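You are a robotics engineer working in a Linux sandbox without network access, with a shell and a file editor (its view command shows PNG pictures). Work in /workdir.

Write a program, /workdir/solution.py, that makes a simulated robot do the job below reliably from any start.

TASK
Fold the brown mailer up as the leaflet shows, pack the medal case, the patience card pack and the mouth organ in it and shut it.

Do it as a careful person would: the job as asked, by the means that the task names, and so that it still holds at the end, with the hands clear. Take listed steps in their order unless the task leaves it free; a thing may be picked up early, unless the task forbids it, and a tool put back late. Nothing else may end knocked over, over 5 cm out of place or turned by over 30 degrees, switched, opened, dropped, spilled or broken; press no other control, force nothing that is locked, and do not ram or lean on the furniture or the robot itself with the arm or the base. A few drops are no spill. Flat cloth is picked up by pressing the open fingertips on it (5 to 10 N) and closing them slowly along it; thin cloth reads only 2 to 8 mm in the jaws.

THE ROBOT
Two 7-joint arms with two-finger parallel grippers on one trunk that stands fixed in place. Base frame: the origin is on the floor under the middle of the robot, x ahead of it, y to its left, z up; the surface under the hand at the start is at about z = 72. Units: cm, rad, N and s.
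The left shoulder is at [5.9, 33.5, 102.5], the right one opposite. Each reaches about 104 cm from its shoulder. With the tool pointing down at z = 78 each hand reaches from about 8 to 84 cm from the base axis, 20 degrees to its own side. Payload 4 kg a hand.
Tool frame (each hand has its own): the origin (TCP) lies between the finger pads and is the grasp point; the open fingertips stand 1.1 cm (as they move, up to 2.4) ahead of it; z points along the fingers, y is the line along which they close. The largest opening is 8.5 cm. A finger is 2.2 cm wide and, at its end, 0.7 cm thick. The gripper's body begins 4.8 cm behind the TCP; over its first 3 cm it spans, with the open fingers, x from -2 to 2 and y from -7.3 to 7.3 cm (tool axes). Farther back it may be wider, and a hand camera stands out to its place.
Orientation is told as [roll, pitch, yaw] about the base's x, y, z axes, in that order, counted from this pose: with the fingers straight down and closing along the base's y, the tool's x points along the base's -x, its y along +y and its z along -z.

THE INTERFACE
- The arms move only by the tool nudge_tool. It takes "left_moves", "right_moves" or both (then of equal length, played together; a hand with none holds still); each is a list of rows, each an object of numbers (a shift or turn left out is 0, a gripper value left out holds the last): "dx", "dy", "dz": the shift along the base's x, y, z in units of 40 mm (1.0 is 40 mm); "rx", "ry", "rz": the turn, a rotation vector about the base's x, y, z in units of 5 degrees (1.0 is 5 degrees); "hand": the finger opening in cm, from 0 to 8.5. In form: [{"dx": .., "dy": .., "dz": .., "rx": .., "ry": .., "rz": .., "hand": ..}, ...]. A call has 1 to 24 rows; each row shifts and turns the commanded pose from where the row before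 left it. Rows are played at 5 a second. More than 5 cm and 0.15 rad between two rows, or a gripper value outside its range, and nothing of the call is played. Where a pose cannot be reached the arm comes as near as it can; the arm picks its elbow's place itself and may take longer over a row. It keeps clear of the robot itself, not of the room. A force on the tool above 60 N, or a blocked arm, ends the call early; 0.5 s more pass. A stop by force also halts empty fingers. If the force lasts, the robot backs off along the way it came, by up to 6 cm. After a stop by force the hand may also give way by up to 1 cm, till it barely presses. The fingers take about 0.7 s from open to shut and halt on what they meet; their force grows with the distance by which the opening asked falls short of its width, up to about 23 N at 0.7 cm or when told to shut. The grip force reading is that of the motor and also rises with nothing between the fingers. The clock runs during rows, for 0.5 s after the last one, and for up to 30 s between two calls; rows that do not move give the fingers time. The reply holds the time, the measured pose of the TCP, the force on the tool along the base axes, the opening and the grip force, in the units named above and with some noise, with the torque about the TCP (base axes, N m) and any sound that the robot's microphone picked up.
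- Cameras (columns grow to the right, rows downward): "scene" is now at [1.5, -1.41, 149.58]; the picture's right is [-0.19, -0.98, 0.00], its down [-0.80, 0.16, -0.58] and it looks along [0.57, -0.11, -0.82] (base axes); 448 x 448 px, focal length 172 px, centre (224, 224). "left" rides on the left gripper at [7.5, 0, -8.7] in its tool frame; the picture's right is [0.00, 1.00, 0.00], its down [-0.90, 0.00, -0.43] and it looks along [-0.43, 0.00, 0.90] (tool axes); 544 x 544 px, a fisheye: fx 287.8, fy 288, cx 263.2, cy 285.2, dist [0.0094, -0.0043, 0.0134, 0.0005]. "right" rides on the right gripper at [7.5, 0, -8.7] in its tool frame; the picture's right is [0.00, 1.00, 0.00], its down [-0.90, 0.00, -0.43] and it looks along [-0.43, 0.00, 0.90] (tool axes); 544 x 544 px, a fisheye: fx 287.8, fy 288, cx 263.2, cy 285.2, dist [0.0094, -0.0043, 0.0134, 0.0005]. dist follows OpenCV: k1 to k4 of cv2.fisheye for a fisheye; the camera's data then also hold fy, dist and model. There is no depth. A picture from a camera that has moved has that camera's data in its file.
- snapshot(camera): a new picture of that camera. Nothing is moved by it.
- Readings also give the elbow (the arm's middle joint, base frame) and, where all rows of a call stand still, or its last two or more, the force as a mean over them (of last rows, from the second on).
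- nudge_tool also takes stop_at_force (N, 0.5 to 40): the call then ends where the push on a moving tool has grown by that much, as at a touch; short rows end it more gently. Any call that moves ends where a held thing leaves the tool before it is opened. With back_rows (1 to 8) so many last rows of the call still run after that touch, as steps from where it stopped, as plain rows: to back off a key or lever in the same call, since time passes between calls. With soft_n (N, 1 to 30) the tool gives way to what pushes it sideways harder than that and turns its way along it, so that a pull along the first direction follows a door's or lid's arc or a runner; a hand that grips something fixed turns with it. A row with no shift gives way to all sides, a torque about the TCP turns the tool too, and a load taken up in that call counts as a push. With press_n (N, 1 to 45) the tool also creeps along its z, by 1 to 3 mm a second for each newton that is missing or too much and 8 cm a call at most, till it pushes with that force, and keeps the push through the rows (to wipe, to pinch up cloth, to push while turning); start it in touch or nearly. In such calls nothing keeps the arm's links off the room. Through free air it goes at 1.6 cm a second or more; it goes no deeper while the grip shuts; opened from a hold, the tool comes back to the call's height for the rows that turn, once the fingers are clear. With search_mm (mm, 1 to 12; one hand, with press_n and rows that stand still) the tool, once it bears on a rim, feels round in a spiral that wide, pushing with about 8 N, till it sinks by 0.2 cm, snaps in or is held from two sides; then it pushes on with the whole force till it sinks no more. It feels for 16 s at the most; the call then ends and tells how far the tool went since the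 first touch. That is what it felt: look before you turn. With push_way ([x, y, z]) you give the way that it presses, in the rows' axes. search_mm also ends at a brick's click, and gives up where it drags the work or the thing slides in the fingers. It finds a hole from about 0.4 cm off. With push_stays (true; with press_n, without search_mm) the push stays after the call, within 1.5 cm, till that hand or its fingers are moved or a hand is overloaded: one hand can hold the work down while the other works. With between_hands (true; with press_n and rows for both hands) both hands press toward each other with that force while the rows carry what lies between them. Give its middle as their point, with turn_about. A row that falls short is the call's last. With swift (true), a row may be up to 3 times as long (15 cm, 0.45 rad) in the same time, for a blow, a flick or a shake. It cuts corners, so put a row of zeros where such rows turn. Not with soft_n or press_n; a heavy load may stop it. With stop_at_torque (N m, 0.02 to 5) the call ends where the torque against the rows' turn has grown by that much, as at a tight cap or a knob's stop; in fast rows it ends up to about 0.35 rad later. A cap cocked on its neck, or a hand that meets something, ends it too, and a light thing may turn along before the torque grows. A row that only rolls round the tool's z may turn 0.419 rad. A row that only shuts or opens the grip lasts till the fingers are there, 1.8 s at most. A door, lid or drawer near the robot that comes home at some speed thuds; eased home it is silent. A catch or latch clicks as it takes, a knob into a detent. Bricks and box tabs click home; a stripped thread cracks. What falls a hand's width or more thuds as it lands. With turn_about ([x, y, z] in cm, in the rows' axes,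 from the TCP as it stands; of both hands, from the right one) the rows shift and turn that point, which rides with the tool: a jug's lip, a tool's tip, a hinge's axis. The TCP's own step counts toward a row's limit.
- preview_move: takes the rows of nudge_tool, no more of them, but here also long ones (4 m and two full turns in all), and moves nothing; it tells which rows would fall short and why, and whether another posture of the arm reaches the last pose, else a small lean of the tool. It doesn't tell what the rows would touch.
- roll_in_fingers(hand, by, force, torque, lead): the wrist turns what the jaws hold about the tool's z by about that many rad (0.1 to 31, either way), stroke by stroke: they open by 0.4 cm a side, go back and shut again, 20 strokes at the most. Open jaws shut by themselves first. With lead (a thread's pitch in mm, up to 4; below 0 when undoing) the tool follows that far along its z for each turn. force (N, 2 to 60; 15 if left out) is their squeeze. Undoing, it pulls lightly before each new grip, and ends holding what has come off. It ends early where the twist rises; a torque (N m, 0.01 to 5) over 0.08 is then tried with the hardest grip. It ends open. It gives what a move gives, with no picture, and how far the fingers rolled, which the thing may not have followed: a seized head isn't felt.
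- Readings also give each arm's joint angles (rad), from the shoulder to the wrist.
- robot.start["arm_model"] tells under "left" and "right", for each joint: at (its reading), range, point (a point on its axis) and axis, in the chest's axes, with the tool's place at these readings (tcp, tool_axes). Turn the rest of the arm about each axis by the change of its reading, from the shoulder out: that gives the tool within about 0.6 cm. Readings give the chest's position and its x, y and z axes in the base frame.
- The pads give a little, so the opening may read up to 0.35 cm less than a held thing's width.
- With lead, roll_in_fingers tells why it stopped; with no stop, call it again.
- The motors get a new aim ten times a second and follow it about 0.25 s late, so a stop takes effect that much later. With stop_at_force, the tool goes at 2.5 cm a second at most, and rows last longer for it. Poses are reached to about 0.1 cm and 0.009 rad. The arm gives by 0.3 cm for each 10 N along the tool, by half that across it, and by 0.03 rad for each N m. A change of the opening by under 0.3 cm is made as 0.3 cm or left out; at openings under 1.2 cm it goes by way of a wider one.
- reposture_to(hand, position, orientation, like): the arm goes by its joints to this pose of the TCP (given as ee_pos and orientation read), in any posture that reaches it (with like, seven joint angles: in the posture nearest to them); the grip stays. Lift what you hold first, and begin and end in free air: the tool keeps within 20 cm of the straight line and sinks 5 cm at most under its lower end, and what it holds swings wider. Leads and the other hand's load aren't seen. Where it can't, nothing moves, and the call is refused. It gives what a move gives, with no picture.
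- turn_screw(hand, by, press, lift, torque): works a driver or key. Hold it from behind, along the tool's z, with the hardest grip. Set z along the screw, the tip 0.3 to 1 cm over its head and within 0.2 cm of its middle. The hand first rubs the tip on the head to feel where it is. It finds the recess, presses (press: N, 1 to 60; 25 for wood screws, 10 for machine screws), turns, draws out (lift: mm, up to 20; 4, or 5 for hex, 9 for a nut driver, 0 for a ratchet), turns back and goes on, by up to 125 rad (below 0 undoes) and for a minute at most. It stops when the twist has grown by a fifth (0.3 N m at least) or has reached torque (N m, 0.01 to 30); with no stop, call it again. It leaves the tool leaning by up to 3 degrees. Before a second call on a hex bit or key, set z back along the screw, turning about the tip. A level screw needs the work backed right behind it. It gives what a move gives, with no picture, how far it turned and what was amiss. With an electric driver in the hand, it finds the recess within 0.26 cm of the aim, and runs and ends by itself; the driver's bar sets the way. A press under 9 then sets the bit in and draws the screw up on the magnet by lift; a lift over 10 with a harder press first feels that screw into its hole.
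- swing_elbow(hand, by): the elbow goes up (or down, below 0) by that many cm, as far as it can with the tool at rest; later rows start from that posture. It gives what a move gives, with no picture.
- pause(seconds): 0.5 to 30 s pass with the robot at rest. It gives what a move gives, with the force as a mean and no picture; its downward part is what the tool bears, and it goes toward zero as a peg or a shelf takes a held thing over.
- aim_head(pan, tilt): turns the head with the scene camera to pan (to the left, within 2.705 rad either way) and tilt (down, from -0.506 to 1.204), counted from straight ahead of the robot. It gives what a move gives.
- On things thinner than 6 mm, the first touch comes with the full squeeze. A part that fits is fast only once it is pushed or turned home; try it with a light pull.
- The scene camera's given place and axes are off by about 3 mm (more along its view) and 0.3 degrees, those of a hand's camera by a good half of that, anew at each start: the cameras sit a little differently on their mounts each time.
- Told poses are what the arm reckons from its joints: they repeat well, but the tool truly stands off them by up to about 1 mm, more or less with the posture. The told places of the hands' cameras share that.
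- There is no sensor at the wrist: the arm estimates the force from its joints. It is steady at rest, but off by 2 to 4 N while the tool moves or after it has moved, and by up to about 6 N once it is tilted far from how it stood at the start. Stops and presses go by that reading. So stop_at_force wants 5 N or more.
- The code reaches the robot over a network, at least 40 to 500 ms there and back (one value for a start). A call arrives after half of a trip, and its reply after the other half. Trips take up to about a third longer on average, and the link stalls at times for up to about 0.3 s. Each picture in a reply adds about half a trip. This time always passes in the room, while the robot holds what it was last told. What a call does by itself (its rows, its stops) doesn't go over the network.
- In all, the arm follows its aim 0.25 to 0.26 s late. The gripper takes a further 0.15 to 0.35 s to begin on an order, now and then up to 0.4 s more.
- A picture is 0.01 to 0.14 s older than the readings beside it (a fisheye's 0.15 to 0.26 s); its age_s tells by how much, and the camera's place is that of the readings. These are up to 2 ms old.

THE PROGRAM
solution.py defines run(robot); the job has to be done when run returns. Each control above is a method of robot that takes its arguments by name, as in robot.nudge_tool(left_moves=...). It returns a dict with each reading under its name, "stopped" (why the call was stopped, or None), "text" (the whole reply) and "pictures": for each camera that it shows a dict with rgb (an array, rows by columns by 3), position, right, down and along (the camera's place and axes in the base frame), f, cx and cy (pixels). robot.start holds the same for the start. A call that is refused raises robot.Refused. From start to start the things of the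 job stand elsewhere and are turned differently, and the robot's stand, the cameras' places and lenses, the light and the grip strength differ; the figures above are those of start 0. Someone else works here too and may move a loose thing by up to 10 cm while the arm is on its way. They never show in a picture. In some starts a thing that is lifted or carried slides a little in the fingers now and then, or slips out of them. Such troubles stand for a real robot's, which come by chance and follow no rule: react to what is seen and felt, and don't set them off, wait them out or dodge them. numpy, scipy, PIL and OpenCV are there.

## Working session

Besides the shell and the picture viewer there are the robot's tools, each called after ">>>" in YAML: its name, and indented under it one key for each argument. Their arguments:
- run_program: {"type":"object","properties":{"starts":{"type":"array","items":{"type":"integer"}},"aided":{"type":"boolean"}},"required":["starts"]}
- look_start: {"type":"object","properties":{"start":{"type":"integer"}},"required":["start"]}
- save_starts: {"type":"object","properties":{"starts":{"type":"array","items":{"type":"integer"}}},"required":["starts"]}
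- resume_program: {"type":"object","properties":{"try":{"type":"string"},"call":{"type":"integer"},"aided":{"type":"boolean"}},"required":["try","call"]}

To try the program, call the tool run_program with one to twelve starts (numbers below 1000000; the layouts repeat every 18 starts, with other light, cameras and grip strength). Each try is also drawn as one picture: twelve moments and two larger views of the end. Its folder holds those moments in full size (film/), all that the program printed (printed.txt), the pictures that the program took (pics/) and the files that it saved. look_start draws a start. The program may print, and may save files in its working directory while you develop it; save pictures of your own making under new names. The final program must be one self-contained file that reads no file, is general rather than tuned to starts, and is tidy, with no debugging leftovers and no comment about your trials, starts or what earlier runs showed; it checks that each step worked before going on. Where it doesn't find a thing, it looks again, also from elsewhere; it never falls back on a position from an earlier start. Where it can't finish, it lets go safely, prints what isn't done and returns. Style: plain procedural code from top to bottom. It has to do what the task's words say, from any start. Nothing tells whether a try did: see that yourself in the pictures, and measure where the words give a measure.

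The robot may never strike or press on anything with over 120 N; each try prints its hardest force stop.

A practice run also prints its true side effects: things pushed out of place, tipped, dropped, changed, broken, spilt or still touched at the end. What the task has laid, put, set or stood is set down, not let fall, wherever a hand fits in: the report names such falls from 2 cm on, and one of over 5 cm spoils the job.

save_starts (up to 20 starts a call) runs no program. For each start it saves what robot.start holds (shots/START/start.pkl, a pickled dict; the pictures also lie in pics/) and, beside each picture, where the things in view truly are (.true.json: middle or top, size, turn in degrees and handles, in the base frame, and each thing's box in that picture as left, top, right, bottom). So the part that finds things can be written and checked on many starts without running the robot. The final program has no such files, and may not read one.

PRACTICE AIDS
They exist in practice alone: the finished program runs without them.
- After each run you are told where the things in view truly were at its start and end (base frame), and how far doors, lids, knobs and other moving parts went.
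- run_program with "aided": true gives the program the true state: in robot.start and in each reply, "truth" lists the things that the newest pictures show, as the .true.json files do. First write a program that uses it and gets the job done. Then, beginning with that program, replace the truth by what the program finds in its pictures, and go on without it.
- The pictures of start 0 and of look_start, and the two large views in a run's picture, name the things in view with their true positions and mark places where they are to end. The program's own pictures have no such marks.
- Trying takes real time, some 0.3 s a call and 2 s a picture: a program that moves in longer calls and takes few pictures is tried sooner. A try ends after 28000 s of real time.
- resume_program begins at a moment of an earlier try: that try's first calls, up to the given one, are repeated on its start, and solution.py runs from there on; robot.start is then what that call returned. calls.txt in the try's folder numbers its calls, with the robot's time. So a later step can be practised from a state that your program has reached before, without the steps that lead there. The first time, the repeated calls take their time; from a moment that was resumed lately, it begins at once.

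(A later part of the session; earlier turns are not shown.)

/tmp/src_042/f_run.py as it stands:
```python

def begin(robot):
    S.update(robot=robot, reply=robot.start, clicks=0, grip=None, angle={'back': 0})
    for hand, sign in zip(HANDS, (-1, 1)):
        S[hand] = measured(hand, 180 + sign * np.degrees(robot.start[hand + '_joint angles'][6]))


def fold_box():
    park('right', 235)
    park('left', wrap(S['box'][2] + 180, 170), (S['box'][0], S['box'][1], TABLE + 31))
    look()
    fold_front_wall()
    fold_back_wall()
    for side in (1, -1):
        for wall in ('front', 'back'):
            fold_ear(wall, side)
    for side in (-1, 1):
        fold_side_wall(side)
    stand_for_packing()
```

```bash
cd /workdir; cat src/a_arm.py; cat mk; cat src/z_dev.py
```

```text
"""Fold the brown mailer, pack three things in it and shut it.

Lengths are in cm and angles in degrees. The mailer's own frame has its origin under the middle of its
bottom, X toward the lid and Y to the left; "box" is that frame's x, y and yaw on the table. The panels
are lifted from below where they stick out over the table's near edge, and every crease is bent well past
its final angle, because the card springs back.
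"""
import re
from contextlib import suppress

import cv2
import numpy as np
from scipy.ndimage import maximum_filter
from scipy.spatial.transform import Rotation

TABLE = 72.0
X, Y, Z = np.eye(3)
HANDS = ('left', 'right')
SHOULDER = {'left': (5.9, 33.5, 102.5), 'right': (5.9, -33.5, 102.5)}
MID_SPIN = {'left': 170.0, 'right': 215.0}
FINGERS_DOWN = np.diag([-1.0, 1.0, -1.0])
S = {}


class Stuck(Exception):
    """A step has failed."""


def require(condition, trouble):
    if not condition:
        raise Stuck(trouble)


# ---------------------------------------------------------------- geometry

def cs(angle):
    return np.cos(np.radians(angle)), np.sin(np.radians(angle))


def wrap(angle, middle=0.0):
    return (angle - middle + 180) % 360 - 180 + middle


def turned(axis, angle):
    return Rotation.from_rotvec(np.multiply(axis, angle), degrees=True).as_matrix()


def swing(out, up, angle):
    """Direction of a panel folded by angle from out toward up, and the way in which it is moving."""
    c, s = cs(angle)
    return out * c + up * s, up * c - out * s


def world(point, box=None):
    x, y, yaw = S['box'] if box is None else box
    return np.array([x, y, TABLE]) + point @ turned(Z, yaw).T


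# A hand's pose q is x, y, z of the TCP, its lean about x and about y, and its spin about the fingers.

def axes(q):
    return turned([q[3], q[4], 0], 1) @ turned(Z, q[5]) @ FINGERS_DOWN


def as_pose(position, tool, spin):
    """The pose with these tool axes whose spin is nearest to the given one."""
    axis = np.cross(-Z, tool[:, 2])
    size = np.linalg.norm(axis)
    lean = axis / max(size, 1e-9) * np.degrees(np.arctan2(size, -tool[2, 2]))
    upright = turned(lean, -1) @ tool @ FINGERS_DOWN
    return np.r_[position, lean[:2], wrap(np.degrees(np.arctan2(upright[1, 0], upright[0, 0])), spin)]


def tip_length(gap):
    """How far the fingertips stand ahead of the TCP at this opening."""
    return np.sqrt(5.75**2 - (gap / 2 - 0.57)**2) - 3.3


def wrist_reach(hand, q):
    return np.linalg.norm(q[:3] - 30.95 * axes(q)[:, 2] - SHOULDER[hand])


def pose(hand, tip, tilt=0, toward=0, camera=180, gap=0.0, way=None, box=None):
    """The hand with its fingertips at tip, leaning by tilt to the bearing toward, its camera at the bearing
    camera, all in the mailer's frame. With way, tip is the corner of the fingertips that leads that way."""
    yaw = (S['box'] if box is None else box)[2]
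    c, s = cs(toward + yaw)
    q = np.array([0, 0, 0, -tilt * s, tilt * c, wrap(camera + yaw - 180, MID_SPIN[hand])])
    offset = tip_length(gap) * Z
    if way is not None:
        offset += np.clip(12 * axes(q).T @ turned(Z, yaw) @ way, -1, 1) * [1.1, gap / 2 + 0.7, 0]
    q[:3] = world(tip, box) - axes(q) @ offset
    return q


def shifted(q, x=0.0, y=0.0, z=0.0):
    return q + np.r_[turned(Z, S['box'][2]) @ [x, y, z], 0, 0, 0]


def raised(q, height):
    """The pose q, at least this high above the table."""
    return np.r_[q[:2], max(q[2], TABLE + height), q[3:]]


def backed(q, by):
    return np.r_[q[:3] - by * axes(q)[:, 2], q[3:]]


# ---------------------------------------------------------------- moving

def measured(hand, spin):
    reply = S['reply']
    tool = Rotation.from_euler('xyz', reply[hand + '_orientation']).as_matrix() @ FINGERS_DOWN
    return as_pose(reply[hand + '_ee_pos'], tool, spin)


def opening(hand):
    return S['reply'][hand + '_finger_gap']


def take_in(reply):
    S['reply'] = reply
    S['clicks'] += sum(line.count('click') for line in reply['text'].splitlines() if line.startswith('heard'))


def row(a, b, gap):
    turn = Rotation.from_matrix(axes(b) @ axes(a).T).as_rotvec(degrees=True)
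    numbers = dict(zip(('dx', 'dy', 'dz', 'rx', 'ry', 'rz'), np.r_[(b[:3] - a[:3]) / 4, turn / 5].tolist()))
    return numbers if gap is None else dict(numbers, hand=float(gap))


def rows_needed(a, b, step):
    tools = [axes(q) for q in np.linspace(a, b, 9)]
    turn = 8 * max(Rotation.from_matrix(after @ before.T).magnitude() for before, after in zip(tools, tools[1:]))
    return int(np.ceil(max(np.linalg.norm(b[:3] - a[:3]) / step, turn / 0.143, 1e-6)))


def in_rows(ways, step):
    """The hands' ways from where they stand, cut into equally many rows."""
    paths = {hand: [S[hand]] for hand in ways}
    for i in range(max(map(len, ways.values()))):
        legs = {hand: (paths[hand][-1], way[min(i, len(way) - 1)]) for hand, way in ways.items()}
        count = max(rows_needed(a, b, step) for a, b in legs.values())
        for hand, (a, b) in legs.items():
            paths[hand] += list(np.linspace(a, b, count + 1)[1:])
    return paths


def move(left=(), right=(), left_gap=None, right_gap=None, step=4.5, carrying=False, **options):
    """Take the hands together through lists of poses, by step cm a row at most.
    False where a touch that was asked for, or the loss of what is being carried, ends the move."""
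    gaps = {'left': left_gap, 'right': right_gap}
    ways = {hand: list(way) or [S[hand]] for hand, way in zip(HANDS, (left, right))
            if len(way) or gaps[hand] is not None}
    for _ in range(8):
        paths = in_rows(ways, step)
        rows = {hand + '_moves': [row(a, b, gaps[hand]) for a, b in zip(path, path[1:25])]
                for hand, path in paths.items()}
        take_in(S['robot'].nudge_tool(**rows, **options))
        stopped = S['reply']['stopped'] or ''
        short = re.search(r'out of reach\D*(\d+)', S['reply']['text'])
        panel_left = not carrying and re.search(r'row (\d+).*left the tool', stopped)
        played = int(short[1]) if short else int(panel_left[1]) - 1 if panel_left else 24
        for hand, path in paths.items():
            reached = path[:played + 1][-1]
            S[hand] = measured(hand, reached[5]) if stopped or short else reached
            ways[hand] = path[played + 1:]
        if stopped and not panel_left:
            if carrying or options:
                return False
            raise Stuck(stopped)
        if not any(ways.values()):
            return True
    raise Stuck('a pose is out of reach')


def park(hand, spin, place):
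    """Put the hand upright at place, with the elbow up and a little outward."""
    side = 1 if hand == 'right' else -1
    bearing = np.arctan2(place[1] - SHOULDER[hand][1], place[0] - SHOULDER[hand][0])
    like = [side * bearing - 0.4, 0.6, -0.6, 1.5, 0.3, 1.2, side * (np.radians(spin - 180) - bearing)]
    take_in(S['robot'].reposture_to(hand=hand, position=[float(v) for v in place], like=like,
                                    orientation=[0.0, 0.0, float(np.radians(wrap(spin)))]))
    S[hand] = measured(hand, spin)


def move_hand(hand, way=(), gap=None, **options):
    return move(**{hand: way, hand + '_gap': gap}, **options)


def wait(seconds):
    take_in(S['robot'].pause(seconds=seconds))

#!/bin/bash
# usage: ./mk <<EOF (body of main)
cd /workdir; cat src/[a-f]_*.py src/z_dev.py > solution.py; echo "def main(robot):" >> solution.py; sed 's/^/    /' >> solution.py; python3 -m py_compile solution.py; date


# ---- dev
import json, sys, traceback, time
def print(*a):
    with open('log.txt', 'a') as f: f.write(' '.join(str(x) for x in a) + '\n')
def status(tag=''):
    r = S['reply']; s = f"{tag:10s} t={r['time']:.0f}"
    for h in HANDS:
        e = measured(h, S[h][5]) - S[h]
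        s += f" |{h[0]} e{np.round(e[:3], 1).tolist()} F{np.round(r[h + '_force']).astype(int).tolist()} g{r[h + '_finger_gap']:.1f}"
    print(s.replace(', ', ',').replace('-0.0', '0').replace('0.0', '0'))
TR = {}; TA = {}; PICS = []
def absorb(r):
    for t in r.get('truth', []):
        TR[t['name']] = t
        if 'now' in t: TA[t['name'].replace('brown mailer ', '').replace('tuck ', '').replace('lid wing', 'wing')] = t['now']
def true_box():
    m = TR['brown mailer']; return np.array([*m['centre'][:2], wrap(m['yaw'] + 90, S['box'][2])])
def short(n): return ''.join(w[0] for w in n.split()).upper()
class Spy:
    def __init__(s, r): s.r = r
    def __getattr__(s, k): return getattr(s.r, k)
    def snapshot(s, camera):
        r = s.r.snapshot(camera=camera); absorb(r); PICS.append(camera); return r
def caller(depth=2):
    f = sys._getframe(depth)
    while f.f_code.co_name in ('look', 'check_crease', 'survey', 'move_hand', 'move', 'carry', 'wait', 'take_pictures', '<lambda>'): f = f.f_back
    return f.f_code.co_name
def record(tag, guess):
    with open('looks.jsonl', 'a') as f: f.write(json.dumps(dict(tag=tag, cams=PICS[:], time=S['reply']['time'], guess=list(guess), box=list(true_box()), angle=TA, belief=S['angle'], things={n: TR.get(n) for n in THINGS}, gaps=[opening(h) for h in HANDS]), default=float) + '\n')
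    PICS.clear()
def off(b):
    t = true_box(); e = turned(Z, -t[2]) @ np.r_[(b - t)[:2], 0]; return f'{e[0]:.1f},{e[1]:.1f},{wrap(b[2] - t[2]):.0f}'.replace('-0.0', '0').replace('0.0', '0')
_fit_mailer = fit_mailer; MATCH = []
def fit_mailer(*a, **k):
    r = _fit_mailer(*a, **k); MATCH.append(r[0]); return r
_find_mailer = find_mailer
def find_mailer(pictures, creases, *a):
    g = S['box']; MATCH.clear(); ok = _find_mailer(pictures, creases, *a); tag = caller(); record(tag, g)
    print(f"  [{tag}] {S['reply']['time']:.0f}s {np.round(true_box(), 1).tolist()} was {off(g)} saw {off(S['box'])} m", *[f'{m:.2f}'[1:] for m in MATCH], *[f"{short(n)}={TA.get(n, 0):.0f}>{S['angle'][n]}" for n in creases], '' if ok else 'UNSEEN')
    return ok
_fit_thing = fit_thing
def fit_thing(picture, name, *a, **k):
    m, p, z = _fit_thing(picture, name, *a, **k); t = TR.get(name); tag = sys._getframe(1).f_code.co_name
    if PICS: record(name, S['box'])
    if t and m > 0.2 or tag != '<genexpr>':
        line = f"   {tag[:5]} {name[:5]} {t['centre']} {t['yaw']} tilt {t['tilt']} m{m:.2f} off {p[0] - t['centre'][0]:.1f},{p[1] - t['centre'][1]:.1f},{wrap(2 * (p[2] - t['yaw'])) / 2:.0f} z{z:.1f}"
        if S.get('line', '')[:45] != line[:45]: print(line)
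        S['line'] = line
    return m, p, z
_take_in = take_in
def take_in(r):
    _take_in(r)
    notes = [l[:130] for l in r['text'].split('\n') if not l.startswith(('time:', 'left_', 'right_', 'chest', 'head pan', 'left joints allow', 'right joints allow', 'stops so far'))]
    if notes and ('left the tool' not in notes[0] or S['held']): print('NOTE', caller(), notes)
    if max(np.linalg.norm(r[h + '_force']) for h in HANDS) > 33: status(f'BIG {caller()}')
_require = require
def require(ok, trouble):
    if not ok: status('FAILED ' + trouble)
    _require(ok, trouble)
_run = run
def run(robot):
    absorb(robot.start)
    try: main(Spy(robot))
    except Exception: print(traceback.format_exc()[-900:])
    print('edge', S['edge'], 'cpu', round(time.process_time()))
def peek(tag, *names, cams=('left', 'right')):
    for c in cams: S['robot'].snapshot(camera=c)
    PICS.clear(); status(tag + ' ' + ' '.join(f'{short(n)}={TA.get(n, -99):.0f}' for n in names) + ' ' + off(S['box']) + f" z{TR['brown mailer']['centre'][2]} tilt{TR['brown mailer']['tilt']}"  + str(np.round(S['reply']['right_joint angles'], 1).tolist()))
```

```bash
cd /workdir; cat src/b_see.py src/f_run.py
```

```text
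# ---------------------------------------------------------------- matching outlines to pictures

def blurred(image, sigma):
    return cv2.GaussianBlur(image.astype(np.float32), (0, 0), sigma)


def edge_maps(colour):
    """The picture's edges as complex numbers with twice their direction, from sharp to blurred, less the wood's grain."""
    red, green, blue = np.moveaxis(blurred(colour, 0.8), -1, 0)
    field = 0
    for channel in ((red + green + blue) / 3, 2 * (green - blue), 2 * (red - green)):
        down, across = np.gradient(channel)
        field = field + (down - 1j * across)**2
    field /= np.abs(field) + 5 * np.median(np.abs(field)) + 1e-9
    *maps, grain = [blurred(field.real, sigma) + 1j * blurred(field.imag, sigma) for sigma in (0.9, 1.8, 3, 12)]
    return [edges - grain for edges in maps]


def prepared(picture, hand):
    """A hand camera's picture with its log colours, its edges, and the faces behind which the fingers hide things."""
    picture = {key: np.asarray(value) for key, value in picture.items()}
    picture['axes'] = np.float32([picture['right'], picture['down'], picture['along']]).T
    picture['colour'] = np.log(picture['rgb'] + np.float32(8))
    picture['edges'] = edge_maps(picture['colour'])
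    q, half, tip = measured(hand, 0), opening(hand) / 2, tip_length(opening(hand)) + 1
    finger = np.array([(0, 0.85 * half, tip), (0, half + 1.8, tip), (0, 9.5, -5), (0, 9, -12), (0, 0.85 * half, -12)])
    palm = np.array([(0, 5, -4.8), (0, -5, -4.8), (0, -5, -12), (0, 5, -12)])
    picture['fingers'] = [q[:3] + face @ axes(q).T for face in (finger, finger * (1, -1, 1), palm)]
    return picture


def take_pictures(*hands):
    wait(0.5)
    for hand in HANDS:
        S[hand] = measured(hand, S[hand][5])
    S['pictures'] = {hand: prepared(S['robot'].snapshot(camera=hand)['pictures'][hand], hand) for hand in hands}
    return list(S['pictures'].values())


def project(picture, points):
    """Where points show in the picture, as column + row * 1j, or 0 where they are out of view."""
    x, y, z = np.moveaxis((points - picture['position']).astype(np.float32) @ picture['axes'], -1, 0)
    radius = np.hypot(x, y) + 1e-6
    angle = np.arctan2(radius, z)
    scale = angle * np.polyval([*picture['dist'][::-1], 1], angle**2) / radius
    column, row = picture['cx'] + picture['f'] * scale * x, picture['cy'] + picture['fy'] * scale * y
    inside = (angle < 1.08) & (np.minimum(column, row) > 3) & (np.maximum(column, row) < len(picture['rgb']) - 4)
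    return (column + 1j * row) * inside


def sample(image, at):
    return image[np.rint(at.imag).astype(int), np.rint(at.real).astype(int)]


def hidden(picture, points, faces=()):
    """Which points lie behind the fingers or behind one of these flat, convex faces."""
    rays, behind = points - picture['position'], False
    for face in [*faces, *picture['fingers']]:
        corners = face - picture['position']
        normal = np.cross(face[1] - face[0], face[2] - face[0])
        facing = np.sign(corners[0] @ normal)
        depth = (rays - corners[0]) @ normal * facing / np.linalg.norm(normal)
        sides = rays @ np.cross(corners, np.roll(corners, -1, 0)).T * facing
        behind = behind | (depth > 0.25) & (sides >= 0).all(-1)
    return behind


def visible_edges(picture, place, outlines, faces, spacing):
    """Points on the outlines that the camera can see, and the pieces of outline that they stand for."""
    points, pieces = [], []
    for outline in outlines:
        for a, b in zip(outline, outline[1:]):
            count = int(np.linalg.norm(b - a) / spacing) + 1
            points += list(a + np.outer(np.arange(count) + 0.5, b - a) / count)
            pieces += [(b - a) / count] * count
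    points, pieces = np.array(points), np.array(pieces)
    seen = ~hidden(picture, world(points, place), [world(face, place) for face in faces])
    return points[seen], pieces[seen]


def agreement(pictures, seen, place, shifts, level):
    """For each shift from place, how well the pictures' edges run along the outlines that should be seen,
    and how many pixels long those are. Outlines that fall together count once."""
    total, pixels = 0, 100
    for picture, (points, pieces) in zip(pictures, seen):
        starts, ends = project(picture, world(points, place)), project(picture, world(points + pieces / 10, place))
        along = 10 * (ends - starts) * (starts != 0) * (ends != 0)
        cells = np.unique(np.round(starts / 8), return_inverse=True)[1]
        length = np.abs(along) / np.maximum(1, np.bincount(cells, np.minimum(np.abs(along), 12))[cells] / 12)
        at = project(picture, world(points, place) + shifts[:, None])
        total += (sample(picture['edges'][level], at) * (at != 0) @ (length * np.exp(-2j * np.angle(along)))).real
        pixels += length.sum()
    return total / pixels, pixels


def steps_within(most, step):
    return np.arange(-int(most / step), int(most / step) + 1) * step


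def fit(pictures, outlines, faces, place, reach, turn, level=2):
    """How well the outlines match at best, and at which x, y and yaw within reach and turn of place."""
    cell, notch = ((0.1, 0.33), (0.28, 1.0), (0.7, 2.5))[level]
    seen = [visible_edges(picture, place, outlines, faces, 0.1 + 4 * cell) for picture in pictures]
    grid, turns = steps_within(reach, cell), steps_within(turn, notch)
    shifts = np.array([(x, y, 0) for x in grid for y in grid])
    scores = np.array([agreement(pictures, seen, place + by * Z, shifts, level)[0] for by in turns])
    peaks = scores * (scores == maximum_filter(scores.reshape(-1, len(grid), len(grid)), 3).reshape(scores.shape))
    best = zip(*np.unravel_index(np.argsort(-peaks, axis=None)[:1 + int(reach / 2)], scores.shape))
    found = [(scores[i, j], place + turns[i] * Z + shifts[j]) for i, j in best]
    if level:
        found = [fit(pictures, outlines, faces, near, 1.5 * cell, 2 * notch, level - 1) for _, near in found]
    return max(found, key=lambda match: match[0])


def find_table_edge(picture):
    """The x at which the wood's yellow ends toward the robot, or None."""
    xs, ys = np.arange(28, 54, 0.1), np.arange(-5, 56)
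    at = project(picture, xs[:, None, None] * X + ys[:, None] * Y + TABLE * Z)
    yellow = sample(blurred(picture['colour'] @ [0.5, 0.5, -1], 0.8), at)
    rise = (np.clip(yellow[4:] - yellow[:-4], -0.2, 0.2) * (at[4:] != 0) * (at[:-4] != 0)).mean(1)
    return xs[rise.argmax() + 2] if rise.max() > 0.035 else None


# ---------------------------------------------------------------- seeing the mailer

def sided(name, side):
    return ('left ' if side > 0 else 'right ') + name


def list_panels():
    """Each panel's parent and its outline in the flat blank, from one end of its hinge round to the other."""
    def whole(half, mirror=(1, -1)):
        return np.vstack([half, np.multiply(half, mirror)[::-1]])

    wall = whole([(5.9, 9.48), (13.2, 9.48)])
    ear = np.array([(6.3, 9.48), (6.3, 14.95), (11.6, 14.95), (12.9, 12.3), (13.0, 9.48)])
    wing = np.array([(13.45, 8.7), (14.5, 11.3), (16.1, 13.4), (18.2, 15), (21.65, 15), (23.9, 8.7)])
    strips = {'outer wall': [(5.9, 9.82), (5.9, 17.12)], 'wall top': [(5.6, 17.12), (5.6, 17.81)],
              'inner wall': [(5.6, 17.81), (5.3, 24.7)]}
    panels = {'bottom': (None, whole([(-5.9, 0), (-5.9, 9.82), (5.9, 9.82)])),
              'front wall': ('bottom', wall * (-1, 1)),
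              'back wall': ('bottom', wall),
              'lid': ('back wall', whole([(13.2, 8.7), (24.65, 8.7)])),
              'flap': ('lid', whole([(24.65, 8.2), (29.2, 8.2), (30.7, 7.5), (31.35, 6)]))}
    for side in (1, -1):
        panels[sided('front ear', side)] = 'front wall', ear * (-1, side)
        panels[sided('back ear', side)] = 'back wall', ear * (1, side)
        panels[sided('wing', side)] = 'lid', wing * (1, side)
        parent = 'bottom'
        for strip, half in strips.items():
            panels[sided(strip, side)] = parent, whole(half, (-1, 1)) * (1, side)
            parent = sided(strip, side)
    return {name: (parent, np.c_[outline, [0.15] * len(outline)]) for name, (parent, outline) in panels.items()}


PANELS = list_panels()


def lineage(name):
    return [name, *lineage(PANELS[name][0])] if name else []


def mailer_faces(angles, without=()):
    """Both faces of each panel when the creases stand at these angles, but for the panels beyond some creases."""
    faces = []
    for name, (_, outline) in PANELS.items():
        if not set(without) & set(lineage(name)):
            pair = np.array([outline - 0.15 * Z, outline + 0.15 * Z])
            for crease in filter(angles.get, lineage(name)):
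                first, second, *_, last = PANELS[crease][1]
                axis = (last - first) / np.linalg.norm(last - first) * np.sign(np.cross(last - first, second - first)[2])
                pair = (pair - first) @ turned(axis, angles[crease]).T + first
            faces += list(pair)
    return faces


def fit_crease(pictures, box, angles, crease):
    """The angle of a crease at which the mailer explains most edges and lacks fewest."""
    def score(angle, level):
        faces = mailer_faces({**angles, crease: angle})
        seen = [visible_edges(picture, box, faces, faces, 0.7) for picture in pictures]
        match, pixels = agreement(pictures, seen, box, np.zeros((1, 3)), level)
        return (match[0] - 0.06) * pixels

    rough = max(range(-6, 115, 4), key=lambda angle: score(angle, 1))
    return max(range(rough - 3, rough + 4), key=lambda angle: score(angle, 0))


def fit_mailer(pictures, creases, reach, turn):
    """How well the mailer matches at best, at which place, and with which angles of these creases.
    Where they are not as expected, it is placed a second time, without the panels beyond them."""
    options = []
    for unsure in ((), creases):
        angles = dict(S['angle'])
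        box = fit(pictures, mailer_faces(angles, unsure), mailer_faces(angles), S['box'], reach, turn)[1]
        for crease in creases:
            angles[crease] = fit_crease(pictures, box, angles, crease)
        options.append((*fit(pictures, mailer_faces(angles), mailer_faces(angles), box, 0.6, 1, 1), angles))
        if all(abs(angles[crease] - S['angle'][crease]) < 20 for crease in creases):
            break
    return max(options, key=lambda option: option[0])


def distance(a, b):
    """How far the mailer's corners go, roughly, from one place to another."""
    return np.linalg.norm([a[0] - b[0], a[1] - b[1], wrap(a[2] - b[2]) / 4])


def find_mailer(pictures, creases, reach, turn, doubt=1.0):
    """Take the mailer's place and the angles of these creases from the pictures. False where it is not seen.
    A place far from the known one has to match better by the factor doubt."""
    best = fit_mailer(pictures, creases, 2, 6)
    if reach and best[0] < 0.2:
        far = fit_mailer(pictures, creases, reach, turn)
        best = far if far[0] > doubt * max(best[0], 0.08) else best
    if best[0] > 0.08:
        _, S['box'], S['angle'] = best
    return best[0] > 0.08


def look(*creases, weight=0.6):
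    """Check with both hands' cameras that the mailer is where it was left, and measure the angles of these creases.
    A small difference corrects its place by the share weight."""
    known, pictures = S['box'], take_pictures(*HANDS)
    require(find_mailer(pictures, creases, 0 if S['grip'] else 12, 30, 1.3), 'the mailer is not seen')
    require(distance(S['box'], known) < 2.5, 'the mailer has moved')
    if distance(S['box'], known) < 0.9:
        S['box'] = known + weight * (S['box'] - known)


def check_crease(crease, usual, least, *loose):
    """See that a crease has stayed folded, and measure anew the loose ones."""
    S['angle'][crease] = usual
    look(*loose, crease)
    require(S['angle'][crease] > least, f'the {crease} has not stayed folded')
    S['angle'][crease] = usual


def survey(creases=()):
    """Search for the table's edge and the mailer from above, from several places if need be."""
    for x, y, turn in ((0, 0, 60), (4, 13, 90), (4, -13, 180)):
        move(left=[raised(S['left'], 31), pose('left', [x, y, 30], camera=0)], left_gap=6)
        pictures = take_pictures(*HANDS)
        S['edge'] = S['edge'] or find_table_edge(pictures[0])
        if S['edge'] and find_mailer(pictures, creases, 20, turn):
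            return
    raise Stuck("the mailer or the table's edge is not seen")


# ---------------------------------------------------------------- seeing the things

# Colours are ranges of log(red / green) and log(green / blue), counted from those of the table's wood.
THINGS = {
    'medal case': {'size': (9.0, 5.0, 1.7), 'colour': [(0.1, -0.8), (2, -0.08)], 'y': 4.35},
    'patience card pack': {'size': (6.8, 4.7, 1.7), 'colour': [(-2, -2), (-0.05, -0.13)], 'y': -4.2},
    'mouth organ': {'size': (10.0, 2.7, 1.9), 'colour': [(-0.32, -0.6), (-0.03, -0.13)], 'y': 0.0},
}
BOARD = 1.2


def hues(picture):
    return blurred(picture['colour'], 1) @ np.float32([[1, 0], [-1, 1], [0, -1]])


def plan_view(middle, reach, height):
    steps = steps_within(reach, 0.25)
    return (middle[0] + steps[:, None, None]) * X + (middle[1] + steps[:, None]) * Y + (TABLE + height) * Z


def wood_hues(picture):
    at = project(picture, plan_view((S['edge'] + 25, -10), 24, 0))
    return tuple(np.median(sample(hues(picture), at[at != 0]), 0))


def spot(picture, name, middle, reach):
    """How well a patch of the thing's colour and size stands out at best within reach of middle, and its x, y and yaw."""
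    length, width, thickness = THINGS[name]['size']
    points = plan_view(middle, reach + 7, BOARD + thickness)
    at = project(picture, points)
    low, high = np.add(THINGS[name]['colour'], S['wood'])
    seen = sample(hues(picture), at)
    alike = ((seen > low) & (seen < high)).all(-1) & (at != 0) & ~hidden(picture, points)
    allowed = (np.linalg.norm(points[..., :2] - middle[:2], axis=-1) < reach) & (points[..., 0] > S['edge'])
    options = []
    for yaw in range(0, 180, 5):
        outside = (np.abs(plan_view((0, 0), 7.5, 0) @ turned(Z, yaw))[..., :2] - [length / 2, width / 2]).max(-1)
        inner, ring = outside < 0, (outside > 0.6) & (outside < 2)
        scores = cv2.filter2D(np.float32(alike), -1, inner / inner.sum() - 1.5 * ring / ring.sum()) * allowed
        options.append((scores.max(), *points[np.unravel_index(scores.argmax(), scores.shape)][:2], yaw))
    score, *place = max(options)
    return score, np.array(place)


def rectangle(name, margin=0.0):
    corners = np.array([(1, 1, 0), (-1, 1, 0), (-1, -1, 0), (1, -1, 0), (1, 1, 0)])
    return corners * (np.array(THINGS[name]['size']) / 2 + margin)


def fit_thing(picture, name, place, heights, roll=0, reach=1.5, turn=8):
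    """How well the thing's edges and printed border match at best, at which place, and at which of these heights."""
    top = THINGS[name]['size'][2] * Z
    lines = np.array([rectangle(name), rectangle(name) + top, rectangle(name, -0.33) + top]) @ turned(X, roll).T
    options = [(*fit([picture], lines + z * Z, lines[:2] + z * Z, place, reach, turn), z) for z in heights]
    return max(options, key=lambda option: option[0])


def ground_under(picture, name, place):
    """The height of what a thing lies on: the yellow board or the table."""
    around = rectangle(name, 1.2)
    at = project(picture, world(np.linspace(around[:-1], around[1:], 10).reshape(-1, 3) + BOARD * Z, place))
    red, yellow = (sample(hues(picture), at) - S['wood']).T
    return BOARD if np.percentile(yellow - red, 65) > 0.11 else 0.0


def see_thing(name, near, reach):
    """The middle of a thing's underside and its yaw, if the right camera sees it within reach of the place near."""
    picture, = take_pictures('right')
    S['wood'] = S['wood'] or wood_hues(picture)
    score, patch = spot(picture, name, near, reach)
    match, place, ground = max((fit_thing(picture, name, guess, [ground_under(picture, name, guess)])
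                                for guess in [near, patch][:1 + (score > 0.45)]), key=lambda option: option[0])
    if match > 0.25:
        return np.r_[place[:2], TABLE + ground], place[2]


# ---------------------------------------------------------------- the job

def begin(robot):
    S.update(robot=robot, reply=robot.start, angle=dict.fromkeys(PANELS, 0), box=np.array([57.0, 22, 0]),
             edge=None, wood=None, grip=None, held=None, clicks=0)
    for hand, sign in zip(HANDS, (-1, 1)):
        S[hand] = measured(hand, 180 + sign * np.degrees(robot.start[hand + '_joint angles'][6]))


def find_blank():
    park('right', 235, (40, -18, TABLE + 26))
    park('left', 180, (*S['box'][:2], TABLE + 32))
    survey()
    survey()


def free_hands():
    """Set down what is held, let go of the mailer, and take both hands out of the way."""
    if S['held']:
        name, grasp = S['held']
        way = [raised(S['right'], 12), beside_mailer(name)] if S['right'][1] > beside_mailer(name)[1] + 1 else []
        if carry(way + [shifted(grasp, z=4)]) and carry([shifted(grasp, z=-0.2)], step=1.2, stop_at_force=10):
            release()
    S['grip'] = None
    for hand in HANDS[::-1]:
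        if 0.15 < opening(hand) < 1.5:
            move_hand(hand, gap=3)
        if S[hand][2] < TABLE + 25:
            move_hand(hand, [backed(S[hand], 7)], stop_at_force=25)
    leave_mailer('right', 180, 29)
    leave_mailer('left', 180, 29)


def attempt(step, arguments, creases):
    """Do a step. Where it fails, free the hands, look at the mailer and these creases afresh, and try again."""
    for tried in range(4):
        try:
            if tried:
                free_hands()
                survey(creases)
                leave_mailer('left', 180, 29)
            return step(*arguments)
        except (Stuck, S['robot'].Refused) as trouble:
            print(f'Try {tried + 1} failed: {trouble}.')
    raise Stuck('four tries have failed')


def list_steps():
    """What is to be done, by which function with which arguments, and the creases that may move in it."""
    steps = [('finding the blank', find_blank, (), ()),
             ('the front wall', fold_front_wall, (), ('front wall',)),
             ('the back wall', fold_back_wall, (), ('back wall', 'front wall'))]
    for side in (1, -1):
        for wall in ('front', 'back'):
            ear = sided(wall + ' ear', side)
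            steps.append((f'the {ear}', fold_ear, (wall, side), ('back wall', ear)))
    for side in (-1, 1):
        creases = 'back wall', sided('outer wall', side), sided('wall top', side), sided('inner wall', side)
        steps.append((f"the {sided('side wall', side)}", fold_side_wall, (side,), creases))
    steps += [(f'packing the {name}', pack, (name,), ()) for name in THINGS]
    return steps + [('the flap', fold_flap, (), ('flap',)),
                    ('the right wing', fold_right_wing, (), ('right wing',)),
                    ('the left wing', fold_left_wing, (), ('left wing',)),
                    ('shutting the lid', tuck_lid, (), ('lid', 'flap'))]


def run(robot):
    begin(robot)
    steps = list_steps()
    try:
        while steps:
            attempt(*steps[0][1:])
            del steps[0]
        print('The mailer is folded, packed and shut.')
    except Stuck as trouble:
        print(f"Stopped: {trouble}. Not done: {', '.join(step[0] for step in steps)}.")
        with suppress(Stuck, robot.Refused):
            free_hands()
```

```bash
cd /workdir; cat src/d_pack.py src/e_shut.py; cat /tmp/ear.py /tmp/ear4.py; cat lg lq; cat /tmp/ed.py; ls; ls tries | tail -20
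```

```text
# ---------------------------------------------------------------- packing

LEAN, ROLL = 24, 4.2


def gripping(name, foot, yaw, roll):
    """The right hand on a thing whose underside has its middle at foot, leaning along the thing and rolled with it."""
    _, width, height = THINGS[name]['size']
    thing = turned(Z, yaw) @ turned(X, roll)
    tool = thing @ turned(Y, -LEAN) @ turned(Z, 180) @ FINGERS_DOWN
    tip = foot + width / 2 * abs(cs(roll)[1]) * Z + thing @ [0.2, 0, height - 1.05]
    return as_pose(tip - tip_length(width) * tool[:, 2], tool, MID_SPIN['right'])


def plan_grasp(name, foot, yaw):
    most = np.degrees(np.arcsin(0.7 / THINGS[name]['size'][1]))
    options = [(gripping(name, foot, yaw + flip, roll), roll)
               for flip in (0, 180) for roll in np.linspace(-most, most, 5)]
    return min(options, key=lambda o: 20 * max(0, wrist_reach('right', o[0]) - 69) + 3 * abs(o[1])
               + abs(o[0][5] - 200) / 20)[0]


def holds(name):
    return abs(opening('right') - THINGS[name]['size'][1] + 0.1) < 0.45


def in_mailer(points):
    return (points - world(0 * Z)) @ turned(Z, S['box'][2])


def find_thing(name):
    """Search the table for a thing from several places, and look at it again from close by."""
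    for x, y in ((20, -19), (32, -8), (12, -36), (14, -4)):
        view = np.array([S['edge'] + x, y, TABLE + 28, 0, 0, 180])
        move(right=[raised(S['right'], 14), view], right_gap=8.5)
        found = see_thing(name, view[:3] + 5 * X, 36)
        if found and (np.abs(in_mailer(found[0])[:2]) < (6, 10)).all():
            return None
        if found:
            move(right=[raised(plan_grasp(name, *found), 11)])
            found = see_thing(name, np.r_[found[0][:2], found[1]], 13)
        if found:
            return found


def pick(name, foot, yaw):
    grasp = plan_grasp(name, foot, yaw)
    move(right=[shifted(grasp, z=3)], right_gap=THINGS[name]['size'][1] + 2.4)
    require(move(right=[grasp], step=1.5, stop_at_force=12), f'the fingers do not get round the {name}')
    move(right_gap=0)
    require(holds(name), f'the {name} is not between the fingers')
    S['held'] = name, grasp


def carry(way, **options):
    """Carry the held thing. False where it is lost on the way."""
    move(right=way, carrying=True, **options)
    if not holds(S['held'][0]):
        S['held'] = None
    return bool(S['held'])


def release():
    move(right_gap=THINGS[S['held'][0]]['size'][1] + 0.5)
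    S['held'] = None


def over_slot(name, height):
    """The right hand with a thing this high over its place in the mailer, rolled so as to clear the side wall."""
    y = THINGS[name]['y']
    foot = world([0.2, y - height * np.tan(np.radians(ROLL * y)), 0.35 + height])
    return gripping(name, foot, S['box'][2], ROLL * y)


def beside_mailer(name):
    return shifted(over_slot(name, 9), -2, -20 - THINGS[name]['y'])


def slid_in_fingers(name):
    """How far the held thing has slid along its length, beyond what the camera may mistake."""
    y, width = THINGS[name]['y'], THINGS[name]['size'][1]
    place = np.r_[world([0.2, y - 9 * np.tan(np.radians(ROLL * y)), 0])[:2], S['box'][2]]
    heights = 9.35 + width / 2 * abs(cs(ROLL * y)[1]) + np.array([0.3, -0.1, -0.5, -0.9])
    match, seen, _ = fit_thing(S['pictures']['right'], name, place, heights, ROLL * y, reach=2.9, turn=3)
    slid = (seen - place)[:2] @ cs(place[2])
    require(match > 0.15 and abs(slid) < 1.6, f'the {name} has shifted in the fingers')
    return slid - np.clip(slid, -0.2, 0.2)


def put_in(name):
    beside = beside_mailer(name)
    require(carry([shifted(S['right'], z=3), shifted(beside, z=-5), beside]), f'the {name} has slipped from the fingers')
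    look(weight=0)
    if not carry([over_slot(name, 9)]):
        return
    look()
    if not carry([over_slot(name, 9)]):
        return
    slid = slid_in_fingers(name)
    entry, floor = (shifted(over_slot(name, height), -slid) for height in (9, 0))
    if carry([entry, floor], step=1.2, stop_at_force=12):
        require(S['right'][2] < floor[2] + 3, f'the {name} does not go in')
        release()
    move(right=[entry])


def draw_to_slot(name, place, height):
    """Draw a thing that lies askew in the mailer to its place, with the fingertips on its top."""
    def on_top(x, y, turn, z):
        tip = [x, y, height + THINGS[name]['size'][2] + z]
        return pose('right', tip, LEAN + 1.5 * abs(y), 180 + 8 * y, turn, 1.5, way=-Z)

    x, y, _ = in_mailer(np.r_[place[:2], TABLE])
    turn = np.clip(wrap(2 * (place[2] - S['box'][2])) / 2, -15, 15)
    move(right=[on_top(x, y, turn, 8), on_top(x, y, turn, 1)], right_gap=1.5)
    move(right=[on_top(x, y, turn, -0.3), on_top(0.3, np.clip(y, -4.3, 4.3), 0, -0.3)], step=0.5, stop_at_force=25)
    move(right=[shifted(S['right'], z=2), over_slot(name, 9)])


def check_inside(name):
    """See that a thing lies in the mailer and leaves room for the flap and the wings."""
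    for _ in range(3):
        move(right=[over_slot(name, 9)], right_gap=THINGS[name]['size'][1] + 2)
        look()
        slot = np.r_[world([0.2, THINGS[name]['y'], 0])[:2], S['box'][2]]
        match, place, height = fit_thing(S['pictures']['right'], name, slot, [0.3])
        if match < 0.22:
            match, place, height = fit_thing(S['pictures']['right'], name, S['box'], [0.3, 2.0], reach=8, turn=90)
        corners = in_mailer(world(rectangle(name), place))
        require(match > 0.19 and (np.abs(corners[:, :2]) < (6.5, 9.7)).all(), f'the {name} is not seen in the mailer')
        if corners[:, 0].min() > -5.4 and np.abs(corners[:, 1]).max() < 8:
            break
        draw_to_slot(name, place, height)
    move(right=[beside_mailer(name)])


def pack(name):
    stand_for_packing()
    found = find_thing(name)
    if found:
        pick(name, *found)
        put_in(name)
    else:
        move(right=[beside_mailer(name)])
    check_inside(name)

# ---------------------------------------------------------------- shutting

def on_lid(distance, y):
    """A point of the upright lid, at this distance from its hinge."""
    return np.array([5.9, y, 0.15]) + (7.3 + distance) * swing(X, Z, 89.5)[0]


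def take_lid():
    def at(short):
        return backed(pose('left', on_lid(7.6, 7.4), 48, 90, 90), short)

    if S['grip'] != 'lid':
        stand_for_packing()
        move(left=[at(12)], left_gap=5)
        look(weight=0.3)
        move(left=[at(12), at(0)])
        pinch('left', 'lid')
        S['grip'] = 'lid'


def fold_flap():
    def at(angle):
        tilt, toward, camera = (np.interp(angle, [0, 120], values) for values in ((35, 45), (235, 205), (10, 20)))
        return pushing('right', on_lid(11.45, -3), Z, -X, 4.8, angle, 6.55, tilt=tilt, toward=toward, camera=camera)

    take_lid()
    move(right=[raised(S['right'], 30), shifted(at(-15), z=3.5), at(-15)], right_gap=0)
    move(right=[at(angle) for angle in np.linspace(-15, 122, 13)[1:]])
    wait(3)
    move(right=[at(90), at(55), backed(at(55), 4)])
    check_crease('flap', 68, 45)


def fold_wing(hand, side, most):
    skew = 10 if side > 0 else -22

    def at(angle):
        return pushing(hand, on_lid(4.6, 8.7 * side), side * Y, -X, 4.9, angle, 6.3,
                       tilt=68, toward=90 * side + skew, camera=skew)

    start = backed(at(-28), 6)
    move_hand(hand, [shifted(start, -10, 2 * side, 4), start, at(-28)], 0)
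    move_hand(hand, [at(angle) for angle in np.linspace(-28, most, 15)[1:]])
    wait(4)
    move_hand(hand, [at(125), at(95), backed(at(80), 7)])
    check_crease(sided('wing', side), 96, 62)


def fold_right_wing():
    take_lid()
    fold_wing('right', -1, 170)
    S['grip'] = None
    move(left_gap=5)
    move(left=[backed(S['left'], 12)])


def fold_left_wing():
    stand_for_packing()
    hold = pose('right', [-5.9, -3, 4.3], 15, 270, 270)
    move(right=[shifted(backed(hold, 9), -3, -4), backed(hold, 6), hold], right_gap=4)
    pinch('right', 'front wall')
    S['grip'] = 'front wall'
    fold_wing('left', 1, 168)
    S['grip'] = None
    move(right_gap=3)
    move(right=[backed(hold, 4.5), shifted(backed(hold, 4.5), -5, -5, 2)])
    leave_mailer('right', 90)


def tuck_lid():
    """With one fingertip on the lid and one on the flap, curl the flap in behind the front wall and press the lid down."""
    gap = 4.6
    hinge = np.array([5.95, 0, 7.45])

    def astride(lid, corner):
        along, down = swing(X, Z, 180 - lid)
        inward = swing(X, Z, 360 - lid - corner)[1]
        ridge = hinge + 11.45 * along - 0.15 * (down + inward) / (1 + down @ inward)
        run_lid, run_flap = 1 / np.tan(np.radians([lid, lid + corner]))
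        depth = gap / (run_lid - run_flap)
        return pose('left', ridge + [depth * run_lid - gap / 2, 0, -depth], camera=90, gap=gap)

    def on_top(lid):
        along, down = swing(X, Z, 180 - lid)
        return pose('left', hinge + 7.9 * along - 0.15 * down - gap / 2 * X, camera=90, gap=gap)

    look(weight=0.3)
    first = 90 - S['angle']['lid']
    if first > 30:
        start = shifted(astride(first, 75), 0.5)
        move(left=[raised(S['left'], 25), shifted(start, *6 * swing(X, Z, 180 - first)[0])], left_gap=gap)
        lids = np.linspace(first - 5, 26, 10)
        move(left=[start] + [astride(lid, np.interp(lid, [48, 85], [59, 74])) for lid in lids], step=1)
    else:
        move(left=[raised(S['left'], 25), shifted(on_top(22), z=6)], left_gap=gap)
    pressed = move(left=[on_top(lid) for lid in (22, 16, 10, 5, 0, -2)], step=0.7, stop_at_force=20)
    move(left=[shifted(S['left'], z=2), pose('left', [-4, 0, 26], camera=90)])
    require(pressed, 'the lid does not go down')
    wait(3)
    S['angle']['flap'] = 90
    check_crease('lid', 90, 80)
import sys; sys.path.insert(0,'/workdir/dev')
from vt import *
import model
S['box']=np.array([0,0,0.])
def clear(q,ang,gap=0,lim=3,skip=()):
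    P,lab=model.cloud(q[:3]-[0,0,72],axes(q),gap)
    c=model.clearances(P,lab,ang,lim); out={}
    for (pn,part),d in c.items():
        if pn in skip: continue
        if d<out.get(pn,(9,))[0]: out[pn]=(round(float(d),1),part)
    return out
if __name__=='__main__':
  for bw in (65,):
    side=-1; up,inward=swing(X,Z,bw); hinge=np.array([5.9,9.48*side,.15])+3.3*up
    def at(angle):
        skew = side * np.interp(angle, [0, 90], [0, 13])
        return pushing('right', hinge, side * Y, inward, 3.9, angle, 5.3, tilt=55, toward=90 * side + skew, camera=180 + skew)
    for a,q in [('b',backed(at(-24),5.5))]+[(a,at(a)) for a in np.linspace(-24,150,13)]:
        print(a,np.round(q[:3]-[0,0,72],1),*[{k:v for k,v in clear(q,dict(front=90,frontearR=85,back=b),skip=('backearR',)).items() if k in('wingR','lid')} for b in (bw,bw+6,bw+12)])
from ear import *
side=1; bw=68; S['box']=np.array([0,0,0.])
def mk(end,bw,rollr=(32,52)):
    up,inward=swing(end*X,Z,bw); hinge=np.array([5.9*end,9.48*side,.15])+3.3*up
    def at(angle):
        skew = side * (end > 0) * np.interp(angle, [0, 90], [0, 13]); roll = side * (end > 0) * np.interp(angle, [-24, 20], rollr)
        return pushing('right', hinge, side * Y, inward, 3.9, angle, 5.3, tilt=55, toward=90 * side + skew, camera=180 + skew - roll)
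    return at
if __name__=='__main__':
  for rr in ((0,0),(32,52)):
    f=mk(-1,90); at=mk(1,bw,rr); S['right']=backed(f(80),7)
    path=in_rows({'right':[backed(at(-24),5.5),at(-24)]},4.5)['right']; S['right']=path[-1]
    path+=in_rows({'right':[at(a) for a in np.linspace(-24,150,13)[1:4]]},4.5)['right'][1:]
    print(rr)
    for a,b in zip(path,path[1:]):
      for q in ((a+b)/2,b):
        P,lab=model.cloud(q[:3]-[0,0,72],axes(q),0)
        print('  ',np.round(q[:3]-[0,0,72],1),{k:(v[0],str(v[1])) for k,v in clear(q,dict(front=90,frontearL=85,back=bw),lim=2).items()},'low',round(P[:,2].min(),1),lab[P[:,2].argmin()])
#!/bin/bash
cd /workdir; date; for d in $(ls -d runs/*|tail -${1:-1}); do echo $d $(tail -1 $d/calls.txt); cat $d/log.txt | sed 's/ j\[[^]]*\]//g; s/ [LR][BF]E=\(89\|90\)//g; s/ [LR]OW=90//g; s/-0\.0/0/g' | cut -c1-250; done
#!/usr/bin/env python3
"""only the odd lines of the last n logs"""
import sys,glob,re,os
os.system('date')
for d in sorted(glob.glob('/workdir/runs/*'))[-int(sys.argv[1]):]:
    print('==',d[14:],open(d+'/calls.txt').read().split('\n')[-2])
    for x in open(d+'/log.txt'):
        x=x.rstrip(); m=re.match(r'  \[(\w+)\] (\d+)s (\[.*?\]) was (\S+) saw (\S+) m ([. \d]+)(.*)',x)
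        if m:
            was,saw=[[float(v) for v in m[i].split(',')] for i in (4,5)]; big=lambda e,l:(e[0]**2+e[1]**2)**.5>l or abs(e[2])>2.5
            ang=[(n,int(a),int(b)) for n,a,b in re.findall(r'(\w+)=(-?\d+)>(-?\d+)',m[7]) if 'OW' not in n or int(b)<80]
            if not(big(saw,.75) or big(was,.75) and m[1] not in('find_blank','shove') and not (m[1]=='tuck_lid' and ang) or any(abs(a-b)>11 for n,a,b in ang) or max(map(float,m[6].split()))<.115 or 'UNSEEN' in x or any(('E' in n and a<79) or (n in('LW','RW') and a<91) or (n=='L' and a<89) for n,a,b in ang)): continue
        m=re.match(r'   (\S+) (\w+) (\[.*?\]) (\S+) tilt (\S+) m(\S+) off (\S+),(\S+),(\S+) z',x)
        if m and float(m[6])>.26 and abs(float(m[7]))<.5 and abs(float(m[8]))<(.8 if m[1]=='slid_' else .5) and abs(float(m[9]))<4: continue
        if x.startswith('NOTE lock_side_wall') and "['heard: click, click']" in x or x.startswith('edge') or x.startswith('NOTE put_in ["stopped in row 9'): continue
        print(x[:230].replace('-0.0','0'))
class Ed:
    def __init__(s,f): s.f='/workdir/src/'+f; s.s=open(s.f).read()
    def rep(s,a,b):
        assert a in s.s,a
        s.s=s.s.replace(a,b); return s
    def cut(s,a,b,new):
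        i=s.s.index(a); j=s.s.index(b,i) if b else len(s.s); s.s=s.s[:i]+new+s.s[j:]; return s
    def save(s): open(s.f,'w').write(s.s)
__pycache__
dev
lg
lq
mk
pics
runs
shots
solution.py
src
start0
tab.pyls: cannot access 'tries': No such file or directory
```

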